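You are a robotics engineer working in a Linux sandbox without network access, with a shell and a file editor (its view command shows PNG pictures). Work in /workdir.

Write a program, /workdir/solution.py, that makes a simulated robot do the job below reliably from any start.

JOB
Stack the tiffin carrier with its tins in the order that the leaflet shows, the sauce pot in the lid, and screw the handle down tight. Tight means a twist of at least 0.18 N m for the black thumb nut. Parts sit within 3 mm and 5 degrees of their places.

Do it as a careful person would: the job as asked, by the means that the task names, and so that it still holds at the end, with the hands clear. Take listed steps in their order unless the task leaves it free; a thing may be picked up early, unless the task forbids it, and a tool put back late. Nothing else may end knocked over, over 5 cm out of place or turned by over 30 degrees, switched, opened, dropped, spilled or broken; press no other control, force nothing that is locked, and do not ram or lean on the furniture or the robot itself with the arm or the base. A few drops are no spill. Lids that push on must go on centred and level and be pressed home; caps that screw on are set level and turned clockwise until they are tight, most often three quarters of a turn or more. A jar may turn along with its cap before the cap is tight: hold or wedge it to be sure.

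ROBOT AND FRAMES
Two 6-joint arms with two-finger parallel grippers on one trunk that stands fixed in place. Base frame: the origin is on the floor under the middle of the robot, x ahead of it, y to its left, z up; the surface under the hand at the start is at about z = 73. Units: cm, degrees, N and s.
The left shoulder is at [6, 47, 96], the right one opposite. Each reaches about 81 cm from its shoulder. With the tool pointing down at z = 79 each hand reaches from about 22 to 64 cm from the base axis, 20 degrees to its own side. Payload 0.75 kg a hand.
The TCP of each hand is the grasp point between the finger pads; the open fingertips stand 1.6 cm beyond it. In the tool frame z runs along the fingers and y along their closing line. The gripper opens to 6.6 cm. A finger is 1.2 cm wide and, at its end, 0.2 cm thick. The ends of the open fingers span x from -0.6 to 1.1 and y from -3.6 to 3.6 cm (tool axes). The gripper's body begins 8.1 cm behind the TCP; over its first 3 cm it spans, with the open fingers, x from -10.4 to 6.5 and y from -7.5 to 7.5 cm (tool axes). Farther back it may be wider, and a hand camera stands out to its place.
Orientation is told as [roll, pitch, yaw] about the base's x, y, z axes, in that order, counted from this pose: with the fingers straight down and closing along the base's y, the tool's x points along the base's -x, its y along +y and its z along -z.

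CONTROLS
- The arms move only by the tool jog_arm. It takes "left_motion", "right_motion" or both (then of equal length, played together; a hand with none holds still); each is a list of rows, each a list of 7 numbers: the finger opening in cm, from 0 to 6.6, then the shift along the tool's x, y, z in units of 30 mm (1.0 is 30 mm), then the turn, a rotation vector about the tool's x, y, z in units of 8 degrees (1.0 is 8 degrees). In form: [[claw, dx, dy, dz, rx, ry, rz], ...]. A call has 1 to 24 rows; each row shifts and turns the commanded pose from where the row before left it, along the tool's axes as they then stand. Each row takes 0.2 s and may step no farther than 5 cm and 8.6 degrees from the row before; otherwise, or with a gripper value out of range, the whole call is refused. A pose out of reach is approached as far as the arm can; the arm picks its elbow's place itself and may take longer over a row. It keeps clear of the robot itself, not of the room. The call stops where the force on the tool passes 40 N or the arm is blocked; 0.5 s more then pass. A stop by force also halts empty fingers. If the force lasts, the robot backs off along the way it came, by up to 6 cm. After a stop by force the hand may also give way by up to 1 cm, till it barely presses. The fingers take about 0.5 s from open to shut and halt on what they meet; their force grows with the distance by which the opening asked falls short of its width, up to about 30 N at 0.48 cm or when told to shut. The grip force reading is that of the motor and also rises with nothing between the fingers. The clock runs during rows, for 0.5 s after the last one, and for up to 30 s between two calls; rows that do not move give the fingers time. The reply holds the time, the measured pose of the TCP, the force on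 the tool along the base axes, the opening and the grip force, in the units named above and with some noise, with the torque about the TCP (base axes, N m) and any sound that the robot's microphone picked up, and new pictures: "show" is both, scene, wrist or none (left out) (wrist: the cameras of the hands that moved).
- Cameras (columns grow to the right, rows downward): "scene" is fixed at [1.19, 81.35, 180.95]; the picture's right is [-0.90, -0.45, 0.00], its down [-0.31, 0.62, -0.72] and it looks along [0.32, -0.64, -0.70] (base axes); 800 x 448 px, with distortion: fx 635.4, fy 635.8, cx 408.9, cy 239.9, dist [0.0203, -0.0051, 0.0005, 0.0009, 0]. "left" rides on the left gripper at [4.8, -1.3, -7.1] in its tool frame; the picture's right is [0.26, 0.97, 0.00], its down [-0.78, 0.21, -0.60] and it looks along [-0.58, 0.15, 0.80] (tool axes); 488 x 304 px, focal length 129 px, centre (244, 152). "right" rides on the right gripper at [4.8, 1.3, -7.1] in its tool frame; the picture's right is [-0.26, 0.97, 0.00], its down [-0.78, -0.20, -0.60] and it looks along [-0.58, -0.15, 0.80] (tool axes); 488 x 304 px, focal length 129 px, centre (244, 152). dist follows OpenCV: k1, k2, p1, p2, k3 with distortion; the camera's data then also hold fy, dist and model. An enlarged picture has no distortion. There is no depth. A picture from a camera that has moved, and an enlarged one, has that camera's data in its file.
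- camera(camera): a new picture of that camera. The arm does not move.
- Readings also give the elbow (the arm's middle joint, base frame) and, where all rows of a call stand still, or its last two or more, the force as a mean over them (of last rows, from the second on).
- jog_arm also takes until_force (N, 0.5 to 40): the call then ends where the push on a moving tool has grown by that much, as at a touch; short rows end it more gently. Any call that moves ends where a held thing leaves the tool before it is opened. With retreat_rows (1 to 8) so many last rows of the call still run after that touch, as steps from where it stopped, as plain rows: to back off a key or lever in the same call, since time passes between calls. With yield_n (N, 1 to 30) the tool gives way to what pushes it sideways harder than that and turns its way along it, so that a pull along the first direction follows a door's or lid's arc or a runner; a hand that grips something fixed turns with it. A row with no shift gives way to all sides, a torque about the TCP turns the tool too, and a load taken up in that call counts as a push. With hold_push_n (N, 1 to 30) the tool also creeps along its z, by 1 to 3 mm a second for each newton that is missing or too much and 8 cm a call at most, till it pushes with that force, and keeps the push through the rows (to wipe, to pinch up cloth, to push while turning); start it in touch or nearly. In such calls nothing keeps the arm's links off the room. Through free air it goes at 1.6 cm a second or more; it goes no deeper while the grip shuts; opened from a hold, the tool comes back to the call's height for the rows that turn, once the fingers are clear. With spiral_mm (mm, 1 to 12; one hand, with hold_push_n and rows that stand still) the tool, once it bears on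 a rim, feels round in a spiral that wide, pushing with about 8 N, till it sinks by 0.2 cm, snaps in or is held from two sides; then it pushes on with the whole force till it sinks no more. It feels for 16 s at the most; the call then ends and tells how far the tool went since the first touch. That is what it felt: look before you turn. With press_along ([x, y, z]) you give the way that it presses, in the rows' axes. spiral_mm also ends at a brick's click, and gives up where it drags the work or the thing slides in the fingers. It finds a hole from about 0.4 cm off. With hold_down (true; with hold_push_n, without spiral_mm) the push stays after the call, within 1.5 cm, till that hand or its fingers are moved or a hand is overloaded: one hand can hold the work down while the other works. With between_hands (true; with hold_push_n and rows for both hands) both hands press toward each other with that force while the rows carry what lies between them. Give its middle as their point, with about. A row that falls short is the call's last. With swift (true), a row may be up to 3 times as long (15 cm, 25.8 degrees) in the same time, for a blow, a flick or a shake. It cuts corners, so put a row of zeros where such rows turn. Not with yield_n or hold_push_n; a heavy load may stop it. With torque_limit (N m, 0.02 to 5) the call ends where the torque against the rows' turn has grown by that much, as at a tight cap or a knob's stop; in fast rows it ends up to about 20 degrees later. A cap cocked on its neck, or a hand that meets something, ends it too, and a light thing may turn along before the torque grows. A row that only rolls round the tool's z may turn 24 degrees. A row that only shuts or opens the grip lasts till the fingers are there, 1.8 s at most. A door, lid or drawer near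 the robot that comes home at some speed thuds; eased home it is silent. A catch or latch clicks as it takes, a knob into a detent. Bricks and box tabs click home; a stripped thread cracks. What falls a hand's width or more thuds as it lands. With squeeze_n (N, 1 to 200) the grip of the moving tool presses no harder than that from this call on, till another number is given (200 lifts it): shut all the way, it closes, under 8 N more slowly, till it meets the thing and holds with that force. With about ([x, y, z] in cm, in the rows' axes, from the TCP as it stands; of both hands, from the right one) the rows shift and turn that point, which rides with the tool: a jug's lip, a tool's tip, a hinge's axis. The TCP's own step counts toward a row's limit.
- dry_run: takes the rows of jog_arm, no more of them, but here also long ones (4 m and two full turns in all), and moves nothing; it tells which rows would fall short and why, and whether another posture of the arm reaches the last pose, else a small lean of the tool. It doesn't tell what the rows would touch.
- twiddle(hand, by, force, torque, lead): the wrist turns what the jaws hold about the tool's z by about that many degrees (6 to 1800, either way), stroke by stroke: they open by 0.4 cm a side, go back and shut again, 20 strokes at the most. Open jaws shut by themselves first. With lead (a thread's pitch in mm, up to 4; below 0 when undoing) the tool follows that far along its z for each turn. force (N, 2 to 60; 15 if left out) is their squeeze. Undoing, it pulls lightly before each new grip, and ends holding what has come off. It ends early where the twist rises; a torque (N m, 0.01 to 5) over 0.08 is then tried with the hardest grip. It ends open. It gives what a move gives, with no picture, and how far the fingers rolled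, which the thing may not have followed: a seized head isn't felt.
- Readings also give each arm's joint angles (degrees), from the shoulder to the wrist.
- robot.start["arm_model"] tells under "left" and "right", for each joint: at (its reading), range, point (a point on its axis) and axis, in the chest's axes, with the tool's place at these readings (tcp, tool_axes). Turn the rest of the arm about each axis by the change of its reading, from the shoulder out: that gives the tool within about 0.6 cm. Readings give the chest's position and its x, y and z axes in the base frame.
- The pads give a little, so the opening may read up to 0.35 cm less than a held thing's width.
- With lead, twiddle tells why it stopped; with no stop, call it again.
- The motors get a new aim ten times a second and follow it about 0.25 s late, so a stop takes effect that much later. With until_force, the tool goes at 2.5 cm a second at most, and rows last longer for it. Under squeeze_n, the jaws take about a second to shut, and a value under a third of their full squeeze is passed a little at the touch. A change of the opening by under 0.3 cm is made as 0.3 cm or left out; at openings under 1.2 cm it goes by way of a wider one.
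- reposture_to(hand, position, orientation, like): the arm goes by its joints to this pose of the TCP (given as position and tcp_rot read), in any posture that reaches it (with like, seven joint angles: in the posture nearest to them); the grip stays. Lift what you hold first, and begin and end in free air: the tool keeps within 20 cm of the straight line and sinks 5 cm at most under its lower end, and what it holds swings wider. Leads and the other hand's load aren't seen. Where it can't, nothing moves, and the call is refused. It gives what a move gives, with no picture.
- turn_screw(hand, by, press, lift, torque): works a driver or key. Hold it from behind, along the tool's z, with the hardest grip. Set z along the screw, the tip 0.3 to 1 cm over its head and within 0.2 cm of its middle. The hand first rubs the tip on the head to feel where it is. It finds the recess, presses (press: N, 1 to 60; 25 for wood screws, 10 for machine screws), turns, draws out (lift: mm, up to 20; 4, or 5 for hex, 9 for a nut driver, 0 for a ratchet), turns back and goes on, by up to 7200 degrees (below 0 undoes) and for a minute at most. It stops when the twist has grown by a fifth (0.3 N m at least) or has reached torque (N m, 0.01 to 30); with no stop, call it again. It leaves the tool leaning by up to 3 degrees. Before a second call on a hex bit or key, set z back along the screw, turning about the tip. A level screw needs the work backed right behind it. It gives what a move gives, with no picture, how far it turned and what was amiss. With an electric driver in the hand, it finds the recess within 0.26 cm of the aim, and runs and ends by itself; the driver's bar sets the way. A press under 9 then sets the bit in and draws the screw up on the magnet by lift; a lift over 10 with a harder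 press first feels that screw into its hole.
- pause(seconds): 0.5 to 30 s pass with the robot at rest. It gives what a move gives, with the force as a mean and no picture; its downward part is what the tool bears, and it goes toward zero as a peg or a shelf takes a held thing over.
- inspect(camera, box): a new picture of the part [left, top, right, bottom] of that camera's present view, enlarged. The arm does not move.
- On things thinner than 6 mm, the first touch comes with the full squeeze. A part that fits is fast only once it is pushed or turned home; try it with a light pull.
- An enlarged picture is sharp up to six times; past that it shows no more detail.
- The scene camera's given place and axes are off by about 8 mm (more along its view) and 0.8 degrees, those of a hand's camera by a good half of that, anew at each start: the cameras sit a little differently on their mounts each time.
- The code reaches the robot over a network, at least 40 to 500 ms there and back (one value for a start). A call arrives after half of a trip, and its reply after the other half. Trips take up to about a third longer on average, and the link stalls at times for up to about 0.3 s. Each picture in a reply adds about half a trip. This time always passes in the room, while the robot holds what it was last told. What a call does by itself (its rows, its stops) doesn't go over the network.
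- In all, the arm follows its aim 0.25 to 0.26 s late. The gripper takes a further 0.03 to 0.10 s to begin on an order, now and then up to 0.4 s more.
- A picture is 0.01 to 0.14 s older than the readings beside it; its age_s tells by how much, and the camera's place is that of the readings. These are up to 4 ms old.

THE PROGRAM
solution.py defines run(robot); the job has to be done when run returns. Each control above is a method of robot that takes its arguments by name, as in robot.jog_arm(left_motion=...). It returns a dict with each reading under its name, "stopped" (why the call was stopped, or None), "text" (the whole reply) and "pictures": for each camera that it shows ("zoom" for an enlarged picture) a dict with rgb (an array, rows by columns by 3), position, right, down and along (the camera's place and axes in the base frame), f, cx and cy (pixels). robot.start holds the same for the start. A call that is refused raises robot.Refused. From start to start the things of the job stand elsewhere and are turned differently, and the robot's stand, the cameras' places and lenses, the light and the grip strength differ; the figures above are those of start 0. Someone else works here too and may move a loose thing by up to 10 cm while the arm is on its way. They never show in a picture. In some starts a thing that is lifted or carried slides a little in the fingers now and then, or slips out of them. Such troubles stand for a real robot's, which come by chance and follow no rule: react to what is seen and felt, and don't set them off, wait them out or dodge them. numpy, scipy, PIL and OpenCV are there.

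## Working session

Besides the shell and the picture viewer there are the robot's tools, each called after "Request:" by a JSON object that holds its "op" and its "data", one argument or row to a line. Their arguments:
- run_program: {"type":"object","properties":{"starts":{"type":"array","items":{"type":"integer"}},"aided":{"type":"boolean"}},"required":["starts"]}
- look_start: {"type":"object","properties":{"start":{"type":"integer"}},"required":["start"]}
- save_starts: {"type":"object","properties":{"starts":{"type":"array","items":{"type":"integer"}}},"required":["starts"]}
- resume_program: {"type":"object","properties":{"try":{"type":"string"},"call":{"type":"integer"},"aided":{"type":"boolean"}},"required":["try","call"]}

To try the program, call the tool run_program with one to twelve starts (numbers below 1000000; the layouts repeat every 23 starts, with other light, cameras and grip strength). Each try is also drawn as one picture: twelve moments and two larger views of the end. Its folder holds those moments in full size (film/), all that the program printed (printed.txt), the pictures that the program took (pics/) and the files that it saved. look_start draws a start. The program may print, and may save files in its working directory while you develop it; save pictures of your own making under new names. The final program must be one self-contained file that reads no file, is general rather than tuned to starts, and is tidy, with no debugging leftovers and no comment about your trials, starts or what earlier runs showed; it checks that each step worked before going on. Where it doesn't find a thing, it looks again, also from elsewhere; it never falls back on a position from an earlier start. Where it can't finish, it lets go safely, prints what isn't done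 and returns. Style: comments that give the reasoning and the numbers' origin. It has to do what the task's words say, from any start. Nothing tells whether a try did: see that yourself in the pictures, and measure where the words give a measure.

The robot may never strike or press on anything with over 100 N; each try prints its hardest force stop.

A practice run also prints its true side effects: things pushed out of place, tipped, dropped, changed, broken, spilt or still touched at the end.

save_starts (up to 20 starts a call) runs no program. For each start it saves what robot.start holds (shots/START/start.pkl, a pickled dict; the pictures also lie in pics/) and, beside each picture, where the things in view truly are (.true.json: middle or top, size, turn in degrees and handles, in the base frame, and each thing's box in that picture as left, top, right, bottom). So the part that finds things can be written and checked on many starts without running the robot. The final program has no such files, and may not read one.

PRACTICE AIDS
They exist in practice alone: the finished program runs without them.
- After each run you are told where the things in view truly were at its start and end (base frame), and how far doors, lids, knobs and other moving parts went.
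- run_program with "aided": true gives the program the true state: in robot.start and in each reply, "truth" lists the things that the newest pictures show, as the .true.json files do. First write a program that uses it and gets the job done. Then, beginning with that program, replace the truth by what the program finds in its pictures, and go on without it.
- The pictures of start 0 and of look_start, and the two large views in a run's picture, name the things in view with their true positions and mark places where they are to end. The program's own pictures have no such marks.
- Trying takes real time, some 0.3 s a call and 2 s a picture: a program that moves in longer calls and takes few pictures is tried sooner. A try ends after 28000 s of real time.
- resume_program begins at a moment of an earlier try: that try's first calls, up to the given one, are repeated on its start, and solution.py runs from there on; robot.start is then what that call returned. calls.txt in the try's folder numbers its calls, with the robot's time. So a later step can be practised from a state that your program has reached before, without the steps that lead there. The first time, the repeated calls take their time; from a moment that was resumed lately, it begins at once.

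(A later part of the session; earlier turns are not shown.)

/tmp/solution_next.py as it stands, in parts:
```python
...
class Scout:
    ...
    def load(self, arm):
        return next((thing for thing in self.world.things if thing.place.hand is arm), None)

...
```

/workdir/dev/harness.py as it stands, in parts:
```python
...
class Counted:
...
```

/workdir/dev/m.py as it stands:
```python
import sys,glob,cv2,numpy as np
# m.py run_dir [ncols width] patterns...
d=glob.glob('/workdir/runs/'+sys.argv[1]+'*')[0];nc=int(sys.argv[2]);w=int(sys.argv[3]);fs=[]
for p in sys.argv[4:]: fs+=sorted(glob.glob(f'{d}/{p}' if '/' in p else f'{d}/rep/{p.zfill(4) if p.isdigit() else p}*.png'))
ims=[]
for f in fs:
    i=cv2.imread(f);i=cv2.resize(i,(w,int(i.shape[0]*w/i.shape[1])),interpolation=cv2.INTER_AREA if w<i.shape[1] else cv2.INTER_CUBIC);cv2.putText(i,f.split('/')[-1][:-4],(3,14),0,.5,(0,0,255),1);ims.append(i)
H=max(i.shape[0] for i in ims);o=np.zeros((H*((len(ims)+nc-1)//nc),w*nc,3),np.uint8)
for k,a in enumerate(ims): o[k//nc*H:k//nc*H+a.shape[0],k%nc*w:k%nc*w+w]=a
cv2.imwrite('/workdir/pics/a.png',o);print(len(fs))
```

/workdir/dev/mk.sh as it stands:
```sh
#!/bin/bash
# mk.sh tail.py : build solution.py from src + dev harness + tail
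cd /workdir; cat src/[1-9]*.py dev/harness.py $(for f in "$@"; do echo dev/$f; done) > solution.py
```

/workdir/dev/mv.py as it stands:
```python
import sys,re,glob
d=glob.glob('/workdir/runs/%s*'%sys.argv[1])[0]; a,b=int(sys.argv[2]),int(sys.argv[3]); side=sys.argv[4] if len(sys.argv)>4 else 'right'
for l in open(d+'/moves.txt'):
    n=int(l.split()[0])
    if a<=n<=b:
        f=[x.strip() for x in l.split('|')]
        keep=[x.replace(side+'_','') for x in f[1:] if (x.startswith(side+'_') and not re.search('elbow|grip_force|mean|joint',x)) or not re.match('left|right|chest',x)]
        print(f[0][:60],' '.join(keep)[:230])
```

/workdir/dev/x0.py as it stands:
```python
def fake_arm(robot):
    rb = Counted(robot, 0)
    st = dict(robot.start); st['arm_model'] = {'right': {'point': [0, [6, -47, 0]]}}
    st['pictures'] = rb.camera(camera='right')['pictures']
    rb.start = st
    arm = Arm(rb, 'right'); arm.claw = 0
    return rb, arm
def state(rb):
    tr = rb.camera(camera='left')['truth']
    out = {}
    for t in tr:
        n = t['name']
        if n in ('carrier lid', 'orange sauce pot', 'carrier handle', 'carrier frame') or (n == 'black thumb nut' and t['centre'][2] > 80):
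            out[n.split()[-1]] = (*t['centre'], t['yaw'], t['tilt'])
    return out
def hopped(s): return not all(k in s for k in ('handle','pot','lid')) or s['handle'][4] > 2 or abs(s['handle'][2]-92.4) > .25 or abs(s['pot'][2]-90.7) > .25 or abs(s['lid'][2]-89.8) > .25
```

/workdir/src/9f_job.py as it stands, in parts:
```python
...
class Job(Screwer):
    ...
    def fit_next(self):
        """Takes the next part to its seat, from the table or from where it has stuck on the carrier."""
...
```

```bash
cd /workdir && python dev/mv.py 068_start319 570 604; sed -n 574,598p runs/068_start319/calls.txt | tr '\n' ';'; python dev/m.py 068_start319 4 420 576 577 578 579 580 583 586 594 595 596 597 600 601 602
```

```text
571 jog_arm time: 769.2 position: [41.94, -10.84, 95.07] tcp_rot: [-0.2, 6.7, 126.0] ft_force: [6.9, 8.8, 1.2] ft_torque: [-0.1, 0.05, 0.02] finger_gap: 1.69
572 jog_arm time: 770.2 position: [41.91, -10.92, 94.84] tcp_rot: [-0.8, 6.8, 126.1] ft_force: [8.0, 8.0, 0.6] ft_torque: [-0.19, 0.02, 0.0] finger_gap: 1.69
573 jog_arm time: 772.4 position: [41.96, -10.87, 94.83] tcp_rot: [-1.1, 6.7, 126.0] ft_force: [2.9, 3.6, 1.7] ft_torque: [-0.14, 0.04, -0.01] finger_gap: 3.59
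574 jog_arm time: 774.5 position: [41.89, -11.0, 97.53] tcp_rot: [-0.4, 6.9, 126.4] ft_force: [-0.8, -0.7, -2.8] ft_torque: [0.08, -0.1, -0.01] finger_gap: 3.59
581 jog_arm time: 783.2 position: [48.98, -48.59, 81.26] tcp_rot: [0.7, 0.1, 134.4] ft_force: [2.2, -0.3, -0.2] ft_torque: [0.0, 0.08, -0.01] finger_gap: 6.6
584 jog_arm time: 785.7 position: [48.54, -48.19, 78.39] tcp_rot: [1.1, -0.4, 135.1] ft_force: [0.6, -0.5, 1.2] ft_torque: [0.0, 0.15, -0.03] finger_gap: 4.0
587 jog_arm time: 787.8 position: [48.57, -48.36, 77.19] tcp_rot: [0.8, 0.0, 137.2] ft_force: [0.8, 0.8, 2.8] ft_torque: [0.01, 0.14, -0.03] finger_gap: 4.0
588 jog_arm time: 789.0 position: [48.67, -48.45, 76.14] tcp_rot: [1.0, 0.0, 137.1] ft_force: [-3.2, -0.4, 1.7] ft_torque: [0.04, 0.09, -0.05] finger_gap: 4.0
589 jog_arm time: 790.4 position: [48.87, -48.45, 76.15] tcp_rot: [0.7, 0.4, 137.1] ft_force: [-0.7, -1.4, 3.2] ft_torque: [-0.06, 0.11, 0.04] finger_gap: 2.44
590 jog_arm time: 792.4 position: [48.67, -48.42, 79.14] tcp_rot: [0.9, 0.0, 137.0] ft_force: [0.9, -0.9, -3.5] ft_torque: [-0.06, -0.12, 0.02] finger_gap: 2.44
592 jog_arm time: 798.3 position: [26.88, -16.22, 98.39] tcp_rot: [-0.5, 1.1, 85.7] ft_force: [2.5, 2.3, -0.8] ft_torque: [-0.15, 0.0, -0.03] finger_gap: 2.44
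593 jog_arm time: 801.3 position: [37.32, -5.6, 98.16] tcp_rot: [-0.2, 1.7, 85.6] ft_force: [-5.9, -6.9, -2.7] ft_torque: [0.07, -0.03, 0.01] finger_gap: 2.44
574 774.5 s jog_arm;575 774.6 s camera;576 774.8 s camera;577 775.3 s inspect;578 775.5 s inspect;579 776.4 s inspect;580 776.5 s inspect;581 783.2 s jog_arm;582 783.4 s camera;583 783.5 s inspect;584 785.7 s jog_arm;585 785.8 s camera;586 786.0 s inspect;587 787.8 s jog_arm;588 789.0 s jog_arm;589 790.4 s jog_arm;590 792.4 s jog_arm;591 792.5 s camera;592 798.3 s jog_arm;593 801.3 s jog_arm;594 801.4 s camera;595 801.9 s camera;596 802.1 s camera;597 802.6 s inspect;598 804.8 s camera;14
```

View /workdir/pics/a.png

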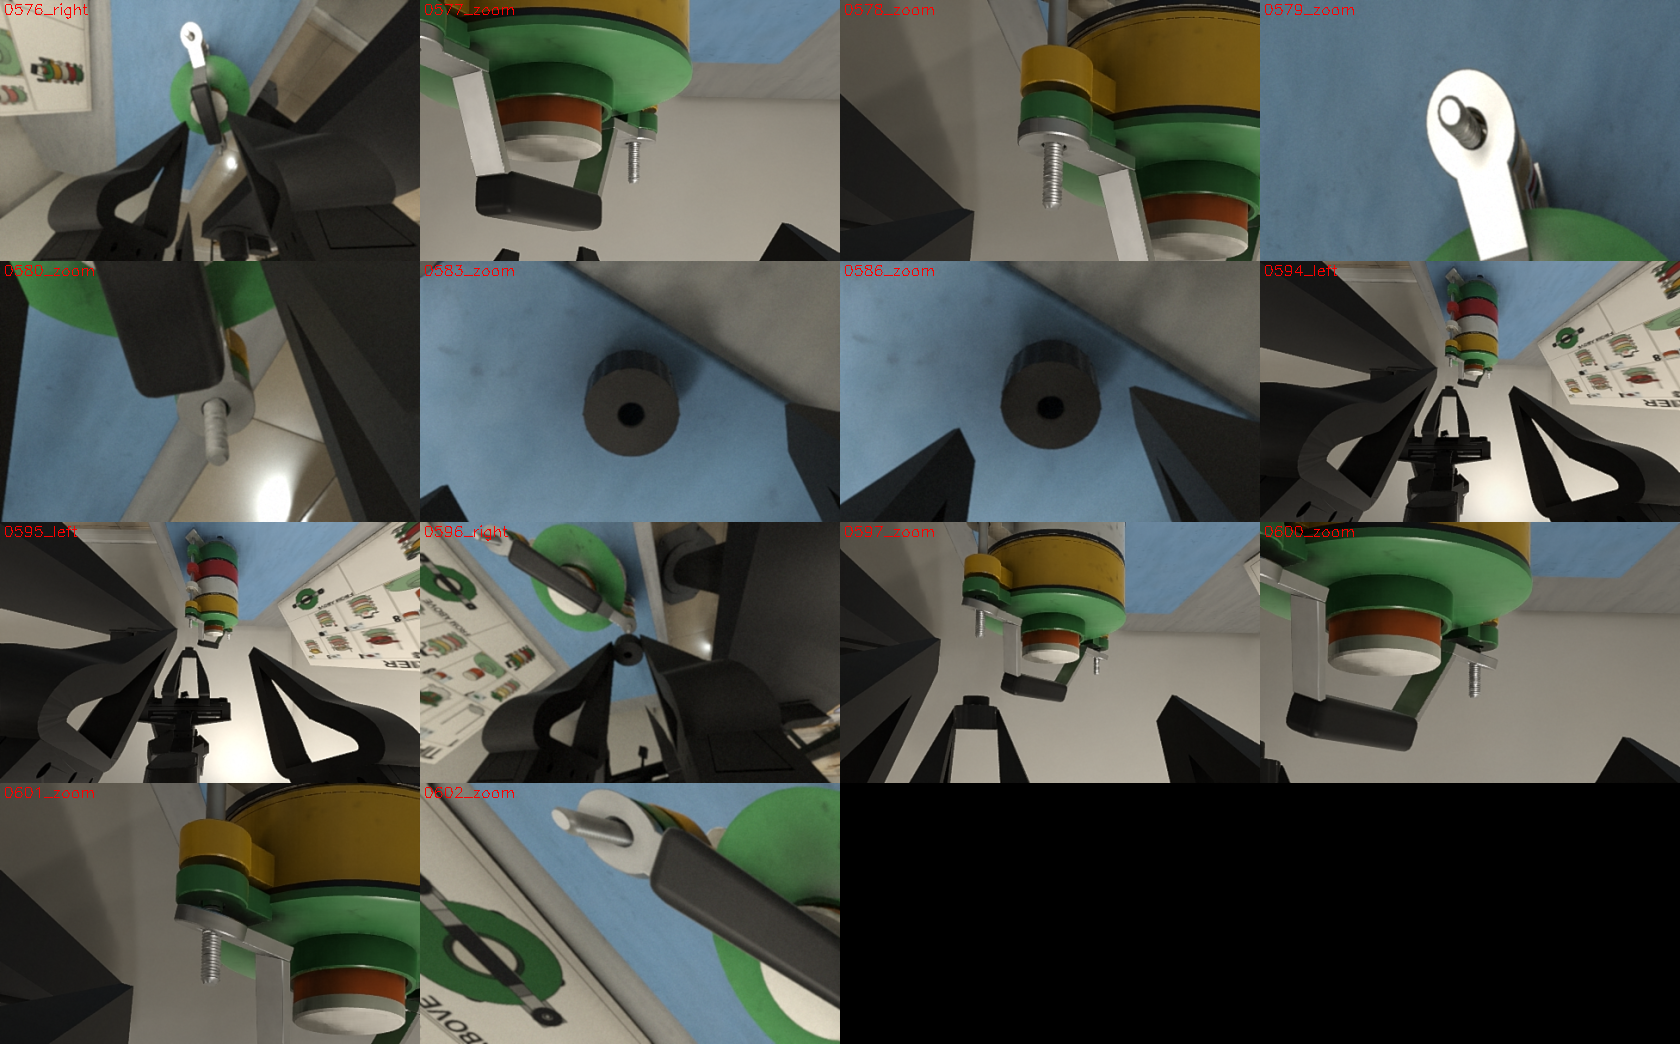

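```bash
cd /workdir && cat > dev/x6.py <<'E'
def run(robot):
    rb = Counted(robot, 0)
    last = state(rb); print(rb.last['text'].split('\n')[0], last)
    for i in range(40):
        r = rb.pause(seconds=1 if i < 30 else 8); s = state(rb)
        if s != last: print(r['time'], {k: s.get(k) for k in last if s.get(k) != last[k]})
        last = s
    print('end', r['time'], last)
    print(rb.last.keys()); print([t for t in rb.last['truth']][:3])
E
bash dev/mk.sh x0.py x6.py
```

```text
(no output)
```

Request:
{"op": "resume_program", "data": {
  "try": "068_start319",
  "call": 580,
  "aided": true
}}

```text
start 319: the program ran to its end; ended at 917 s after 81 calls; force stops 0; side effects: none; picture: runs/069_start319/film.png
truly, at the start (base frame, cm): green enamel tin middle [43.0, -26.8, 75.6], turned -90.0 degrees; red enamel tin middle [57.6, 14.7, 75.6], turned 105.0 degrees; white enamel tin middle [58.5, -26.8, 75.6], turned -90.0 degrees; yellow enamel tin middle [43.0, 14.2, 75.6], turned -90.0 degrees; carrier lid middle [54.9, 38.6, 74.5], turned -122.0 degrees; orange sauce pot middle [38.7, 29.7, 75.1], turned 116.0 degrees; carrier handle middle [32.3, -46.5, 76.1], turned 77.0 degrees; black thumb nut middle [48.7, -48.4, 74.8], turned -80.0 degrees; black thumb nut middle [55.5, -49.7, 74.8], turned -169.0 degrees; blue prep board middle [49.5, -6.3, 73.4], turned -90.0 degrees; carrier frame middle [52.5, -6.3, 83.0], turned -90.0 degrees
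truly, at the end (base frame, cm): green enamel tin middle [41.9, -10.8, 76.4], turned -53.0 degrees; red enamel tin middle [41.9, -10.8, 80.0], turned 127.0 degrees; white enamel tin middle [41.8, -10.8, 83.6], turned -53.0 degrees; yellow enamel tin middle [41.9, -10.8, 87.2], turned -53.0 degrees; carrier lid middle [41.9, -10.8, 89.8], turned -53.0 degrees; orange sauce pot middle [41.9, -10.8, 90.7], turned 126.0 degrees; carrier handle middle [41.9, -10.8, 92.4], turned -53.0 degrees; black thumb nut middle [48.7, -48.4, 74.8], turned -80.0 degrees; black thumb nut middle [55.5, -49.7, 74.8], turned -169.0 degrees; carrier frame middle [41.9, -10.8, 83.0], turned -53.0 degrees; blue prep board middle [49.5, -6.3, 73.4], turned -90.0 degrees; tiffin leaflet middle [80.9, -11.2, 86.3], turned -95.0 degrees
taken {'lid': (41.9, -10.8, 89.8, -53.0, 0), 'pot': (41.9, -10.8, 90.7, 126.0, 0), 'handle': (41.9, -10.8, 92.4, -53.0, 0), 'frame': (41.9, -10.8, 83.0, -53.0, 0)}
end 917.3 {'lid': (41.9, -10.8, 89.8, -53.0, 0), 'pot': (41.9, -10.8, 90.7, 126.0, 0), 'handle': (41.9, -10.8, 92.4, -53.0, 0), 'frame': (41.9, -10.8, 83.0, -53.0, 0)}
dict_keys(['stopped', 'text', 'taken', 'truth', 'pictures'])
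[{'name': 'green enamel tin', 'centre': [41.9, -10.8, 76.4], 'size': [17.0, 11.0, 3.6], 'yaw': -53.0, 'tilt': 0, 'foot_top_z': [74.6, 78.2]}, {'name': 'red enamel tin', 'centre': [41.9, -10.8, 80.0], 'size': [17.0, 11.0, 3.6], 'yaw': 127.0, 'tilt': 0, 'foot_top_z': [78.2, 81.8]}, {'name': 'white enamel tin', 'centre': [41.8, -10.8, 83.6], 'size': [17.0, 11.0, 3.6], 'yaw': -53.0, 'tilt': 0, 'foot_top_z': [81.8, 85.4]}]
```

```bash
cd /workdir && cat > dev/x7.py <<'E'
class _Done(BaseException): pass
def spy(rb, limit):
    real, last, count = rb.r, [state(rb)], [0]
    print(last[0])
    class Spy:
        Refused = real.Refused
        def __getattr__(s, k):
            def call(**a):
                r = getattr(real, k)(**a)
                if k in ('jog_arm', 'reposture_to'):
                    now = state(real); count[0] += 1
                    print(count[0], k, r['time'], r['right_position'], r['right_finger_gap'], r['stopped'], {q: now.get(q) for q in {**last[0], **now} if now.get(q) != last[0].get(q)})
                    last[0] = now
                    if count[0] >= limit: raise _Done()
                return r
            return call
    rb.r = Spy()
def run(robot):
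    job = load(robot, '/workdir/runs/068_start319/rep/state_580.pkl')
    spy(job.right.robot, 11)
    try: job.fit_next()
    except _Done: pass
E
bash dev/mk.sh x0.py x7.py
```

```text
(no output)
```

Request:
{"op": "resume_program", "data": {
  "try": "068_start319",
  "call": 580,
  "aided": true
}}

```text
start 319: the program ran to its end; ended at 817 s after 47 calls; force stops 0; side effects: tiffin nut0 is still touched; picture: runs/070_start319/film.png
truly, at the start (base frame, cm): green enamel tin middle [43.0, -26.8, 75.6], turned -90.0 degrees; red enamel tin middle [57.6, 14.7, 75.6], turned 105.0 degrees; white enamel tin middle [58.5, -26.8, 75.6], turned -90.0 degrees; yellow enamel tin middle [43.0, 14.2, 75.6], turned -90.0 degrees; carrier lid middle [54.9, 38.6, 74.5], turned -122.0 degrees; orange sauce pot middle [38.7, 29.7, 75.1], turned 116.0 degrees; carrier handle middle [32.3, -46.5, 76.1], turned 77.0 degrees; black thumb nut middle [48.7, -48.4, 74.8], turned -80.0 degrees; black thumb nut middle [55.5, -49.7, 74.8], turned -169.0 degrees; blue prep board middle [49.5, -6.3, 73.4], turned -90.0 degrees; carrier frame middle [52.5, -6.3, 83.0], turned -90.0 degrees
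truly, at the end (base frame, cm): green enamel tin middle [41.9, -10.8, 76.4], turned -53.0 degrees; red enamel tin middle [41.9, -10.8, 80.0], turned 127.0 degrees; white enamel tin middle [41.8, -10.8, 83.6], turned -53.0 degrees; yellow enamel tin middle [41.9, -10.8, 87.2], turned -53.0 degrees; carrier lid middle [41.9, -10.8, 89.8], turned -53.0 degrees; orange sauce pot middle [41.9, -10.8, 90.7], turned 126.0 degrees; carrier handle middle [41.9, -10.8, 92.4], turned -53.0 degrees; black thumb nut middle [37.4, -4.9, 93.9], turned -124.0 degrees; black thumb nut middle [55.5, -49.7, 74.8], turned -169.0 degrees; carrier frame middle [41.9, -10.8, 83.0], turned -53.0 degrees; blue prep board middle [49.5, -6.3, 73.4], turned -90.0 degrees
{'lid': (41.9, -10.8, 89.8, -53.0, 0), 'pot': (41.9, -10.8, 90.7, 126.0, 0), 'handle': (41.9, -10.8, 92.4, -53.0, 0), 'frame': (41.9, -10.8, 83.0, -53.0, 0)}
1 jog_arm 782.2 [49.0, -48.55, 81.1] 6.6 None {}
2 jog_arm 784.8 [48.66, -48.26, 78.53] 4.0 None {}
3 jog_arm 787.2 [48.55, -48.38, 77.16] 4.0 None {}
4 jog_arm 788.6 [48.59, -48.29, 76.11] 4.0 None {}
5 jog_arm 790.1 [48.73, -48.26, 76.11] 2.47 None {}
6 jog_arm 792.3 [48.55, -48.3, 79.15] 2.47 None {}
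7 jog_arm 798.4 [26.74, -16.03, 98.29] 2.47 None {'nut': (26.5, -15.9, 97.0, -124.0, 1)}
8 jog_arm 801.6 [37.31, -5.39, 98.13] 2.47 None {'nut': (37.2, -5.3, 96.8, -124.0, 1)}
9 jog_arm 810.2 [37.61, -5.17, 96.52] 2.47 None {'nut': (37.5, -5.1, 95.2, -124.0, 1)}
10 jog_arm 813.1 [37.53, -5.08, 95.25] 2.47 None {'nut': (37.4, -5.1, 93.9, -124.0, 2)}
11 jog_arm 816.7 [37.58, -4.94, 95.28] 2.47 None {'nut': (37.4, -4.9, 93.9, -124.0, 2)}
```

```bash
cd /workdir && python dev/m.py 068_start319 3 600 582 585 591; cat src/8_room.py
```

```text
3
# ---------------------------------------------------------------------------
# Keeping clear: the room between a hand, its load and everything else
# ---------------------------------------------------------------------------

def gap_to(solids, pose, cloud):
    """The least distance from a shape at `pose` to a cloud of points; 5 cm stands for any more."""
    local = carry(inv(pose), cloud)
    local = local[bounds(solids).distance(local) < 5]
    if not len(local):
        return 5.
    return min(5., *(solid.distance(local).min() for solid in solids))


class Room:
    """The surroundings, less the things that a move is meant to touch, with shapes (solids, pose) added."""

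    def __init__(self, world, *left_out, added=()):
        self.board, self.ground = world.board.pose[:3, 3], world.ground
        shapes = [(t.solids, t.pose) for t in world.things if t not in (world.board, *left_out)]
        self.cloud = np.vstack([carry(pose, skin(solids)) for solids, pose in [*shapes, *added]])

    def furniture(self, points):
        """The least distance from points to the furniture.

        The leaflet, 27 high and 42 wide, stands 2 cm or more behind the board and leans back by
        30 degrees. A wall rises 13 cm beyond the board's right end and a fridge 20 beyond its left.
        The robot's stand is 83 high and ends at x = 18.
        """
        x, y, z = (points - self.board).T
        leaflet = np.maximum(np.maximum((19 - x) * .87 + z * .5, np.abs(y) - 30), z - 28)
        stand = np.maximum(points[:, 0] - 18.2, points[:, 2] - 84)
        return min(leaflet.min(), stand.min(), 57 + y.min(), 64 - y.max())

    def around(self, arm, tool, gap=None, load=None):
        """The room round a hand at `tool`, and round its load, which is (solids, pose in the hand)."""
        blocks = arm.blocks(gap)
        points = carry(tool, corners(blocks))
        # The fingertips have to come close to the board; the body behind them doesn't.
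        body = points[corners(blocks)[:, 2] < -2, 2].min() - BOARD_TOP
        room = min(gap_to(blocks, tool, self.cloud), self.furniture(points), body)
        _, _, elbow, wrist, _, _ = arm.chain(arm.joints(tool))[1]
        along = np.clip((self.cloud - elbow) @ (wrist - elbow) / FOREARM ** 2, 0, 1)
        room = min(room, np.linalg.norm(self.cloud - elbow - np.outer(along, wrist - elbow), axis=1).min() - 3.5)
        return min(room, self.round_thing(load[0], tool @ load[1])) if load else room

    def round_thing(self, solids, pose):
        return min(gap_to(solids, pose, self.cloud), self.furniture(carry(pose, skin(solids))))


def leaning(tool):
    """Whether a tool leans farther from straight down than it ever does with a tin."""
    return tilt(tool) < 143


def sweep(arm, a, b):
    """Poses from a to b. The wrist moves as the first three joints would move it, and the tool turns about the
    vertical, the way round that its last joint allows: a level load stays level. A leaning tool goes by joints."""
    qa, qb = arm.joints(a), arm.joints(b)
    spin = (qb - qa) @ [1, 0, 0, 0, 0, -1]
    rest = np.r_[0, 0, 0, to_vector(inv(a) @ turn_z(-spin) @ b)[3:]]
    for count in itertools.count(int(max(abs(spin) / 7, np.abs(qb - qa)[:3].max() / 4)) + 1, 3):
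        poses = [a]
        for t in np.arange(1, count + 1) / count:
            by_joints, points, _ = arm.chain(qa + t * (qb - qa))
            level = turn_z(t * spin) @ a @ from_vector(t * rest)
            level[:3, 3] = points[3] + HAND * level[:3, 2]
            poses.append(by_joints if leaning(a) or leaning(b) else level)
        steps = np.abs([to_vector(inv(p) @ q) for p, q in zip(poses, poses[1:])])
        if np.linalg.norm(steps[:, :3], axis=1).max() < 2.5 and np.linalg.norm(steps[:, 3:], axis=1).max() < 7.5:
            return poses[1:]


def lifted(arm, tool, z):
    """The pose raised to height z, and drawn toward the shoulder as far as reach asks."""
    pose = shift(z=max(z - tool[2, 3], 0)) @ tool
    wrist = carry(pose, [0, 0, -HAND]) - arm.shoulder
    out = np.hypot(*wrist[:2])
    limit = np.sqrt(max(59.6 ** 2 - wrist[2] ** 2, 0))      # the straight arm spans 60.6
    return shift(*(wrist[:2] / out * min(limit - out, 0))) @ pose


SIDESTEPS = [shift()] + [turn_z(a) @ shift(d) @ turn_z(-a) for d in (4, 9, 15) for a in range(0, 360, 45)]
# 2.5 cm covers the sag and the lag of an arm on the move.
BERTH = 2.5


def route(arm, start, goal, room, load=None):
    """The lowest clear way between two readings, so that what slips falls least far; None if there is none."""
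    def space(pose):
        return room.around(arm, arm.true(pose), max(arm.gap, arm.claw), load) if arm.slack(pose) > -4 else -9.

    def exits(end, z, caution):
        """Roomy poses at height z to which the tool can rise from an end.

        It comes no nearer to things than it is, and gains `caution` cm of room for each cm that it goes aside.
        """
        tops = (lifted(arm, step @ end, z) for step in SIDESTEPS)
        near = min(space(end) - .4, 1.5)
        return list(itertools.islice((top for top in tops if space(top) >= BERTH and all(
            space(pose) >= min(near + caution * apart(pose, end), BERTH - .3) for pose in sweep(arm, end, top))), 3))

    for caution, z in itertools.product((.3, 0), TABLE_TOP + np.array([6, 10, 14, 19, 24, 28, 33])):
        for detour, a, b in itertools.product((0, .25), exits(start, z, caution), exits(goal, z, caution)):
            across = sweep(arm, a, b)
            if detour:
                middle = across[len(across) // 2]
                middle = shift(*(arm.shoulder - middle[:3, 3])[:2] * detour) @ middle
                across = sweep(arm, a, middle) + sweep(arm, middle, b)
            if all(space(pose) >= BERTH - .3 for pose in across[len(across) // 2:] + across[:len(across) // 2]):
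                # Each leg ends with a pause, or the lagging arm would cut the corner.
                return sweep(arm, start, a) + [a] + across + [b] + sweep(arm, b, goal)
    return None
```

View /workdir/pics/a.png

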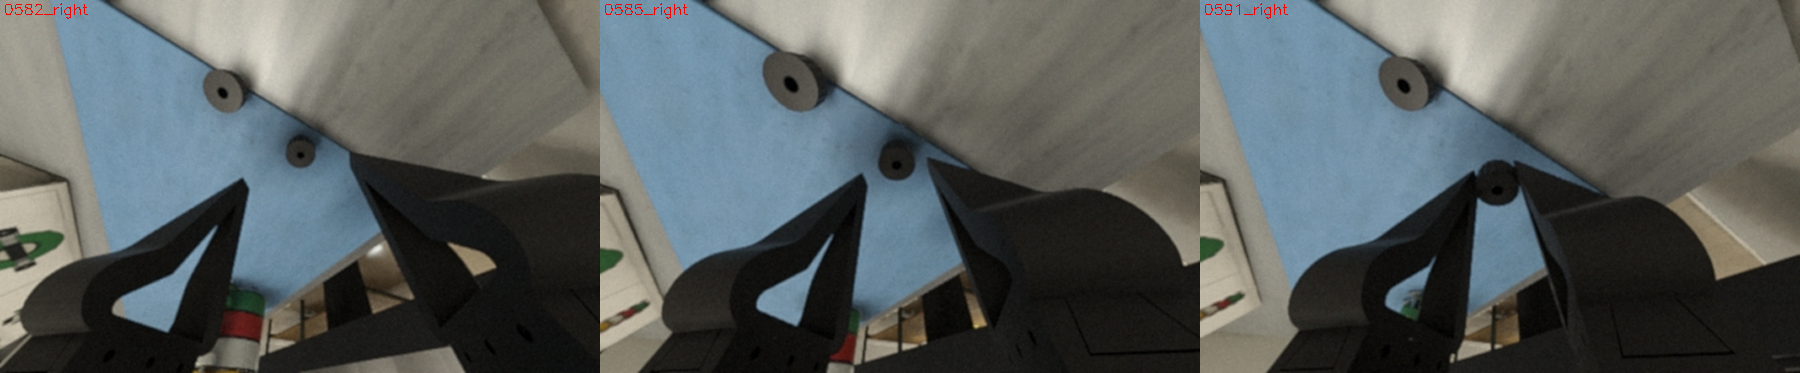

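```bash
cd /workdir; ls; ls -la src; wc -l src/*.py; ls runs | tail -20
```

```text
__pycache__
dev
final.py
pics
runs
shots
solution.py
src
start0
total 160
drwxr-xr-x 2 agent agent  4096 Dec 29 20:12 .
drwxr-xr-x 9 agent agent  4096 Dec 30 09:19 ..
-rw-r--r-- 1 agent agent  2450 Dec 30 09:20 1_geometry.py
-rw-r--r-- 1 agent agent  4577 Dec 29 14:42 2_kinematics.py
-rw-r--r-- 1 agent agent 10788 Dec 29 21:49 3_shapes.py
-rw-r--r-- 1 agent agent  8048 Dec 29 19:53 4_pictures.py
-rw-r--r-- 1 agent agent 11113 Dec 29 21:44 5_world.py
-rw-r--r-- 1 agent agent  9056 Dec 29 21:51 6_finding.py
-rw-r--r-- 1 agent agent  8483 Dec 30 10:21 7_arm.py
-rw-r--r-- 1 agent agent  6023 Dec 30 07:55 8_room.py
-rw-r--r-- 1 agent agent 13663 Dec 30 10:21 9a_scout.py
-rw-r--r-- 1 agent agent  9038 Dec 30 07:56 9b_plans.py
-rw-r--r-- 1 agent agent  5254 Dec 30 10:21 9c_worker.py
-rw-r--r-- 1 agent agent 20255 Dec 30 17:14 9d_fitter.py
-rw-r--r-- 1 agent agent  8587 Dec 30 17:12 9e_nuts.py
-rw-r--r-- 1 agent agent  7552 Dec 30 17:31 9f_job.py
   102 src/1_geometry.py
    95 src/2_kinematics.py
   220 src/3_shapes.py
   138 src/4_pictures.py
   206 src/5_world.py
   168 src/6_finding.py
   165 src/7_arm.py
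   114 src/8_room.py
   247 src/9a_scout.py
   158 src/9b_plans.py
   107 src/9c_worker.py
   373 src/9d_fitter.py
   166 src/9e_nuts.py
   163 src/9f_job.py
  2422 total
060_start133
061_start133
062_start133
063_start133
064_start133
065_start143
068_start143
068_start300
068_start311
068_start314
068_start315
068_start316
068_start319
068_start320
068_start328
068_start332
068_start336
068_start337
069_start319
070_start319
```

```bash
cd /workdir; cp solution.py /tmp/x7_solution.py; python dev/clean.py /workdir/solution.py; cp -r src /tmp/src_068; cat src/9f_job.py src/9c_worker.py src/9e_nuts.py
```

```text
unused arg lines eye 276
undefined []
2395 lines


# ---------------------------------------------------------------------------
# The job: its steps in order, and what is done when one of them goes wrong
# ---------------------------------------------------------------------------

class Job(Screwer):
    def __init__(self, robot):
        super().__init__(robot)
        self.troubles = (Trouble, robot.Refused, ValueError)        # the last: a fit with nothing to go by
        self.missing = []       # things that are not where they were believed to be
        self.finished = False

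    def do(self):
        self.persist(self.survey)
        self.seat = seats(self.persist(self.read_leaflet))
        for _ in range(3 * len(self.seat)):     # parts may have to be fitted anew
            if self.unfitted():
                self.persist(self.fit_next)
                save(self, "installed " + " ".join(part.name for part in self.fitted[-1:]))
                continue
            # Tightening one nut rocks the lid and may ease the other, so the first is tried again at the end.
            twists = {name: self.persist(self.tighten, self.seat[name]) for name in ("nut 2", "nut 1", "nut 2")}
            self.persist(self.check_top)
            self.finished = not self.unfitted()
            if self.finished:
                print("The carrier is stacked; its nuts have borne {:.2f} and {:.2f} N m.".format(*twists.values()))
                return
        raise Trouble("the parts keep coming out of place")

    def fit_next(self):
        """Takes the next part to its seat, from the table or from where it has stuck on the carrier."""
        thing = self.unfitted()[0]
        if not self.on_carrier(thing):
            if not self.fitted:     # only the bare frame is light enough to be carried by a rod
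                self.set_up()
            self.uncover(thing)
            self.fetch(thing)
            seat = self.approach(thing)
            self.check_top()
            if self.unfitted()[0] is not thing:
                return self.put_back(thing)
            self.thread(thing, seat)
        (self.screw_on if thing.kind == "nut" else self.bed)(thing, self.seat[thing.name])

    def bed(self, thing, seat):
        """Gets a part that is on the carrier to sit."""
        arm = self.right
        for _ in range(4):
            if thing.place.hand:
                self.lower(thing, seat)
            offsets = self.observe(thing, seat, touched=False, zoomed=True)
            if self.sits(thing, seat):
                return self.join(thing)
            guided = thing.kind != "pot" and np.abs(offsets[:, :2]).max() < .6      # by the rods
            if not guided and self.uncover(thing):
                continue
            self.retake(thing)
            if not guided:
                arm.move(shift(z=seat.entry + 1.5 - offsets[:, 2].min()) @ arm.tool, .3, until_force=BINDING)
                self.thread(thing, seat)
        raise Trouble(f"the {thing.name} does not sit in its place")

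    def retake(self, thing):
        """Takes a part that is on the carrier as it was held before."""
        arm = self.right
        arm.claw = thing.grasp.opening
        if thing.kind == "handle":      # fingers that close from wide open take up to 18 degrees of its lean out
            arm.claw, lean = OPEN, np.clip(np.arctan2(*thing.pose[2, 1:3]) / RAD, -18, 18)
            thing.place = Place(shift(z=-abs(np.sin(lean * RAD))) @ thing.pose @ turn_x(-lean), HELD)
        self.travel(arm, shift(z=3) @ thing.pose @ thing.grasp.pose)
        self.close_on(arm, thing, thing.grasp)

    def uncover(self, thing):
        """Takes the later parts off the carrier, the last one first. True if there were any."""
        names = list(self.seat)
        later = [self.part[name] for name in names[:names.index(thing.name):-1]]
        later = [part for part in later if part in self.fitted or self.aboard(part)]
        for part in later:
            if part in self.fitted:
                self.detach(part)
            if self.on_carrier(part) and part.kind == "nut":
                self.take_off(part)
            elif self.on_carrier(part):
                self.retake(part)
                if not self.lift_clear(self.right, part):
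                    raise Trouble(f"the {part.name} does not come off")
            self.put_back(part)
        return bool(later)

    def persist(self, step, *arguments):
        """Tries a step several times, with the hands emptied and the scene looked over in between."""
        for attempt in range(6):
            try:
                if attempt:
                    self.empty_hands()
                    self.find_missing()
                return step(*arguments)
            except self.troubles as trouble:
                print("Trouble:", trouble)
                debug("TROUBLE", traceback.format_exc())
                if isinstance(trouble, Lost) and trouble.thing not in self.missing:
                    self.missing.append(trouble.thing)
        raise Trouble("six tries at one step have failed")

    def lift_clear(self, arm, thing):
        """Lifts a held thing off the rods or the board. False if it is fast there, as a nut on its rod may be."""
        if not self.on_carrier(thing):
            arm.move(shift(z=2) @ arm.tool, .5)
            return True
        rise = self.frame.pose[2, 3] + ROD_TOP - thing.pose[2, 3]
        if thing.kind != "nut" or rise < .4:
            with contextlib.suppress(Stopped):
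                arm.move(shift(z=max(rise, 0) + 2) @ arm.tool, .5, until_force=BINDING)
                return True
        return False

    def empty_hands(self):
        """Puts back what a hand still holds and can lift; otherwise the hand opens and rises."""
        for arm in self.arms:
            thing = self.load(arm)
            if thing:
                arm.grip(0)
                if arm.gap > EMPTY and self.lift_clear(arm, thing):
                    self.put_back(thing)
                    continue
                thing.place = Place(thing.pose, LOOSE)
                self.missing += [thing] * (thing not in self.missing)
            self.withdraw(arm, min(max(arm.gap + 1, arm.claw), OPEN), 3)

    def find_missing(self):
        """A part that was last known on the carrier, or over it, is first looked for there."""
        for thing in sorted(self.missing, key=lambda thing: thing is not self.frame):
            aloft = thing is not self.frame and thing.grasp and thing.pose[2, 3] > BOARD_TOP + .5 and (
                apart(thing.pose, self.frame.pose) < 12)
            if aloft:
                self.right.claw = OPEN
                self.hover()
            if not (aloft and self.caught(thing)):
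                self.seek(thing)
            self.missing.remove(thing)

    def leave(self):
        """Ends with both hands empty and far from the work, as far as that can be done safely."""
        if not self.finished:
            with contextlib.suppress(*self.troubles):
                self.empty_hands()
            parts = self.unfitted() if self.seat else [part for part in self.part.values() if part is not self.frame]
            print("Not done:", *(f"fitting the {part.name}," for part in parts), "tightening the nuts.")
        for arm in self.arms[::-1]:
            with contextlib.suppress(*self.troubles):
                if self.world.things[1:]:
                    self.park(arm)


def run(robot):
    job = Job(robot)
    try:
        job.do()
    except Trouble as trouble:
        print("Giving up:", trouble)
    finally:
        job.leave()
# ---------------------------------------------------------------------------
# Taking things and putting them down
# ---------------------------------------------------------------------------

EMPTY = .12     # shut fingers that read less hold nothing: the thinnest hold is a tin's wall
GENTLE, FIRM = 10, 200      # N: a third of the full squeeze for the pot's thin plastic, and no limit


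class Worker(Scout):
    def pick(self, arm, thing, grasp):
        """Takes a thing. False if it turns out to stand elsewhere, so that the grasp must be chosen anew."""
        self.make_way(arm, thing.pose)
        arm.claw = OPEN
        self.travel(arm, shift(z=ABOVE) @ thing.pose @ grasp.pose)
        if not self.still_suits(arm, thing, grasp):
            return False
        arm.claw = grasp.opening
        arm.settle(shift(z=2.5) @ thing.pose @ grasp.pose, .3, 2)
        if not self.still_suits(arm, thing, grasp):
            return False
        thing.home = thing.pose
        self.close_on(arm, thing, grasp)
        arm.settle(shift(z=3) @ arm.tool, .5, 2, .5)
        self.track(thing, arm.picture())
        return True

    def still_suits(self, arm, thing, grasp):
        return self.confirm(thing, arm.picture()) and merit(arm, thing.pose, grasp, Room(self.world, thing)) is not None

    def close_on(self, arm, thing, grasp):
        goal = thing.pose @ grasp.pose
        arm.settle(shift(z=1) @ goal, .2, 3)
        arm.settle(goal, step=.5)
        debug("at", thing.name, arm.miss(goal), arm.force)
        if arm.force[2] > TOUCH:        # a fingertip bears on something, and would scrape along it
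            arm.move(shift(z=.3) @ arm.tool, .3)
        arm.grip(0, squeeze_n=GENTLE if thing.kind == "pot" else FIRM)
        debug("shut", arm.gap, grasp.width, arm.miss(goal))
        if not grasp.width - .45 < arm.gap < grasp.width + .3 or arm.gap < EMPTY:
            self.withdraw(arm, grasp.opening)
            raise Trouble(f"the fingers missed the {thing.name}")
        thing.grasp = grasp
        thing.place = Place(inv(arm.tool) @ thing.pose, HELD, arm)

    def make_way(self, arm, pose):
        """Parks the other hand if it is near where this one is to work."""
        if apart(self.other(arm).tool, pose) < 30:
            self.park(self.other(arm))

    def withdraw(self, arm, opening, height=ABOVE):
        """Opens and rises. A leaning finger may be under what it held, so it first backs out."""
        arm.grip(opening)
        if leaning(arm.tool):
            arm.move(arm.tool @ shift(z=-2), .5)
        arm.move(shift(z=height) @ arm.tool)

    def put(self, arm, place):
        thing = self.load(arm)
        self.make_way(arm, place)
        self.travel(arm, shift(z=2.5) @ place @ inv(thing.place.pose))
        with contextlib.suppress(Lost):     # what has swung far swings back as it touches down
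            self.track(thing, arm.picture())
        goal = place @ inv(thing.place.pose)
        arm.settle(shift(z=.8) @ goal, .3, 3)
        arm.settle(goal, .2, 2, .3)
        debug("put", thing.name, arm.miss(goal), arm.force)
        thing.place = self.resting(thing, thing.pose)
        self.withdraw(arm, thing.grasp.opening)
        arm.grip(OPEN)
        self.confirm(thing, arm.picture())

    def relocate(self, thing, wanted, added=(), turning=False):
        """Moves a thing, which may be in a hand already, to a place that is `wanted`. False if there is no way to."""
        plan = plan_move(self.world, thing, wanted, added, turning)
        if plan:
            arm, grasp, place = plan
            debug("relocate", thing.name, arm.name, pp(place), grasp.cost, turning)
            if thing.place.hand or self.pick(arm, thing, grasp):
                self.put(arm, place)
        return bool(plan)

    def put_back(self, thing):
        """Takes a thing to a free place of the board, or else, if it is in a hand, to where it came from."""
        if not self.relocate(thing, lambda place, room: best_merit(self.right, thing, place, room, True) or -3):
            if not thing.place.hand:
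                raise Trouble(f"the {thing.name} could not be taken")
            self.put(thing.place.hand, thing.home)

    def fetch(self, thing):
        """Gets a thing upright into the right hand, held so that it can go onto the carrier."""
        arm = self.right
        if thing not in self.world.things:
            self.seek(thing)
        useful, any_grasp = (functools.partial(best_merit, arm, thing, useful=flag) for flag in (True, False))
        for _ in range(12):
            if self.load(arm) is thing:
                return
            room, toppled = Room(self.world, thing), posture(thing.kind, thing.pose) != UPRIGHT
            options = ranked(arm, thing, thing.pose, room, useful=True)
            if options and not toppled:
                self.pick(arm, thing, options[0][1])
            elif not (toppled and self.relocate(thing, useful, turning=True) or self.relocate(thing, useful)):
                # Second best is a place from which the right hand can move it on.
                if ranked(arm, thing, thing.pose, room) or not self.relocate(thing, any_grasp):
                    break
        raise Trouble(f"the {thing.name} could not be taken")

# ---------------------------------------------------------------------------
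# Screwing the handle down. The lid rocks on the top tin's rim, so a nut that is
# tightened alone tips it: both are first run down till they touch, then tightened.
# ---------------------------------------------------------------------------

ON_ROD = np.array([.3, .3, .3, .05, .05, .05])      # a nut's doubts once the rod holds it upright
STROKE, PITCH = 150., .1        # the last joint rolls from minus to plus this much; the thread is M6 x 1
THREAD = .65    # a nut's thread takes hold this far above the handle
FINGERTIPS = .95    # above a nut's underside: on its body, and 1 cm clear of the handle's grip all round
HOLDING = 9     # N: more than the arm's friction as it rises, less than it takes to tip the full carrier
SLACK = .08     # the first nut stops this far above the handle; the second goes on till it is snug
SNUG = .15      # N m: well over the 0.05 that a free nut takes
ENOUGH = .21    # N m: the 0.18 asked for, and the 0.03 by which a reading strays
TIGHT = .26     # N m: as far beyond that as the carrier stands without turning along


class Screwer(Fitter):
    def gauge(self, nut, seat):
        """How far a nut on its rod is above the handle."""
        world = self.world
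        side, own = self.look(touched=False)
        zooms, home = self.close_ups(side, nut.pose, seat), self.frame.pose @ seat.pose
        poses = [home @ shift(z=height) for height in np.arange(0, seat.entry, .4)]
        fits = [fit for pose in poses for zoom in zooms if (fit := world.fit(zoom, nut, .4, pose))]
        best = max(fits, key=lambda fit: fit.match, default=None)
        if not best or best.match < .55:
            raise Lost(nut)
        # One picture tells the way to so small a thing, but hardly its distance: it is where that line passes the rod.
        eye, middle = carry(inv(home) @ best.picture.camera(), [0 * UP, carry(best.found, 1.2 * UP)])
        ray = middle - eye
        passing = eye - ray * (eye[:2] @ ray[:2]) / (ray[:2] @ ray[:2])
        pose = upright(home @ shift(z=passing[2] - 1.2))
        nut.place = Place(pose, ON_ROD)
        world.refine(zooms + self.close_ups(own, pose, seat), [nut, self.frame], (.2, .1), .3)
        debug("gauge", best.match, pp(self.frame.pose), self.offsets(nut, seat)[0] * 10)
        return self.offsets(nut, seat)[0, 2]

    def over_nut(self, pose, height=0.):
        """The upright tool, turned as it is now, with its fingers round a nut or some way above."""
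        level = turn_z(heading(self.right.tool @ DOWN)) @ DOWN
        return shift(*pose[:3, 3] + (FINGERTIPS + 1.6 + height) * UP) @ level

    def take_nut(self, pose):
        arm, goal = self.right, self.over_nut(pose)
        arm.claw = 3.8
        arm.settle(shift(z=1.5) @ goal, .2, 3)
        arm.settle(goal, .12, 3, .5)
        arm.trim(goal, [[0, 0, 1.]], .05, 4)
        debug("take nut", arm.miss(goal), arm.force)
        if arm.miss(goal)[2] < -.75:        # a fingertip on the nut's top is 1 cm too high, and would drag the carrier
            arm.move(shift(z=3) @ arm.tool)
            raise Trouble("a finger has come down on top of a nut")
        arm.grip(0, squeeze_n=FIRM)
        if not 2.2 < arm.gap < 2.9:
            raise Trouble("the fingers missed a nut on its rod")

    def let_go_of_nut(self):
        """Open fingers would catch on the handle's grip as the wrist winds back, so they rise above it."""
        self.withdraw(self.right, 3.4, 3)

    def run_down(self, nut, seat):
        """Turns a threaded nut down to the handle. It slides freely to about 6 mm above it.

        A gauging is good to half a millimetre and the lead of a stroke is exact, so each
        of the last few gaugings, less the lead since, is a vote on the nut's height.
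        """
        arm, votes = self.right, np.zeros(0)
        slack = SLACK if nut.name == "nut 1" else -SLACK
        for _ in range(16):
            arm.roll(-STROKE)
            votes = np.r_[votes[-4:], self.gauge(nut, seat)]
            height = np.median(votes)
            if height < slack + .02:
                return
            self.take_nut(nut.pose)
            turn = min(360 * (height - slack) / PITCH, 2 * STROKE)
            free = arm.roll(turn - STROKE, 13, torque_limit=SNUG)
            votes -= (arm.joints(arm.read)[5] + STROKE) / 360 * PITCH
            debug("stroke", arm.reply["stopped"], arm.joints(arm.read)[5], arm.reply["right_ft_torque"], arm.force, votes * 10)
            self.let_go_of_nut()
            if (turn < 2 * STROKE) if free else (height < .3):
                return
        raise Trouble(f"{nut.name} does not run down its rod")

    def screw_on(self, nut, seat):
        """Takes a nut that is on its rod down to the handle, unless an earlier part has to be seen to first."""
        if nut.place.hand:
            self.slide_down(nut, seat, .8)
            nut.place = Place(upright(nut.pose), ON_ROD)
            self.let_go_of_nut()
        self.travel(self.right, self.over_nut(nut.pose, 3))
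        self.check_top()
        if self.unfitted()[0] is nut:
            self.run_down(nut, seat)
            self.join(nut)

    def take_off(self, nut):
        """Undoes a nut, a stroke at a time, and lifts it off."""
        arm, seat = self.right, self.seat[nut.name]
        self.travel(arm, self.over_nut(nut.pose, 3))
        for _ in range(16):
            arm.roll(STROKE)
            height = self.gauge(nut, seat)
            self.take_nut(nut.pose)
            if arm.roll(-STROKE, 13) and height > THREAD - PITCH and self.pull_free(nut, seat):
                return
            self.let_go_of_nut()
        raise Trouble(f"{nut.name} does not come off")

    def pull_free(self, nut, seat):
        """Lifts a nut off its rod. One that still holds would lift the carrier, and is let down again."""
        arm, start, place = self.right, self.right.tool, nut.place
        nut.place = Place(inv(start) @ nut.pose, HELD, arm)
        for _ in range(8):
            arm.move(shift(z=.4) @ arm.tool, .2)
            debug("pull", arm.force)
            if arm.force[2] < -HOLDING:
                break
            if self.offsets(nut, seat)[0, 2] > seat.entry + .5:
                if self.observe(nut, seat, touched=True, zoomed=True)[0, 2] > seat.entry:
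                    return True
                break
        arm.settle(start, .15, 2, .2)
        nut.place = place
        return False

    def twist(self, turn):
        """Turns the wrist a little, and reads its twist at rest."""
        self.right.send([self.right.aim @ turn_z(turn)] * 4)
        return self.right.reply["right_ft_torque"][2]

    def stroke(self, drag):
        """Turns a nut in small steps, and returns the twist reached. Single readings stray, so two make one.

        The stroke ends early where the twist stays high without rising, as when the carrier
        turns along, and where the fingers close further, as they do when they walk off the nut.
        """
        arm, twists, best, gap = self.right, [0.], 0., self.right.gap
        while (arm.joints(arm.aim)[5] < STROKE and best < TIGHT and np.sum(np.greater(twists, ENOUGH)) < 8
               and arm.gap > gap - .13):
            twists.append(self.twist(8 if twists[-1] < .1 else 4) - drag)
            best = max(best, np.mean(twists[-2:]))
        debug("twists", drag, np.array(twists), arm.force, arm.gap)
        self.twist(-2)      # unwinds the wrist, so that it doesn't jump as the fingers open
        return best

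    def tighten(self, seat):
        """Tightens a nut that is near the handle, and returns the twist that it has borne."""
        arm, frame = self.right, self.frame
        arm.claw = 3.8
        self.travel(arm, self.over_nut(frame.pose @ seat.pose, 3.5))
        self.watch()
        self.confirm(frame, self.left.picture())
        for _ in range(8):
            arm.roll(-STROKE)
            drag = np.mean([self.twist(2) for _ in range(4)])       # the wrist's own friction, in the air
            zooms = [zoom for whole in self.look(False) for zoom in self.close_ups(whole, frame.pose @ seat.pose, seat)]
            self.world.refine(zooms, [frame], (.2, .1), .3)
            debug("tighten", pp(frame.pose))
            self.take_nut(frame.pose @ seat.pose)
            twist = self.stroke(drag)
            self.let_go_of_nut()
            stayed = self.confirm(frame, self.left.picture())
            if twist >= (TIGHT if stayed else ENOUGH):
                return twist
        raise Trouble("a nut does not come tight")
```

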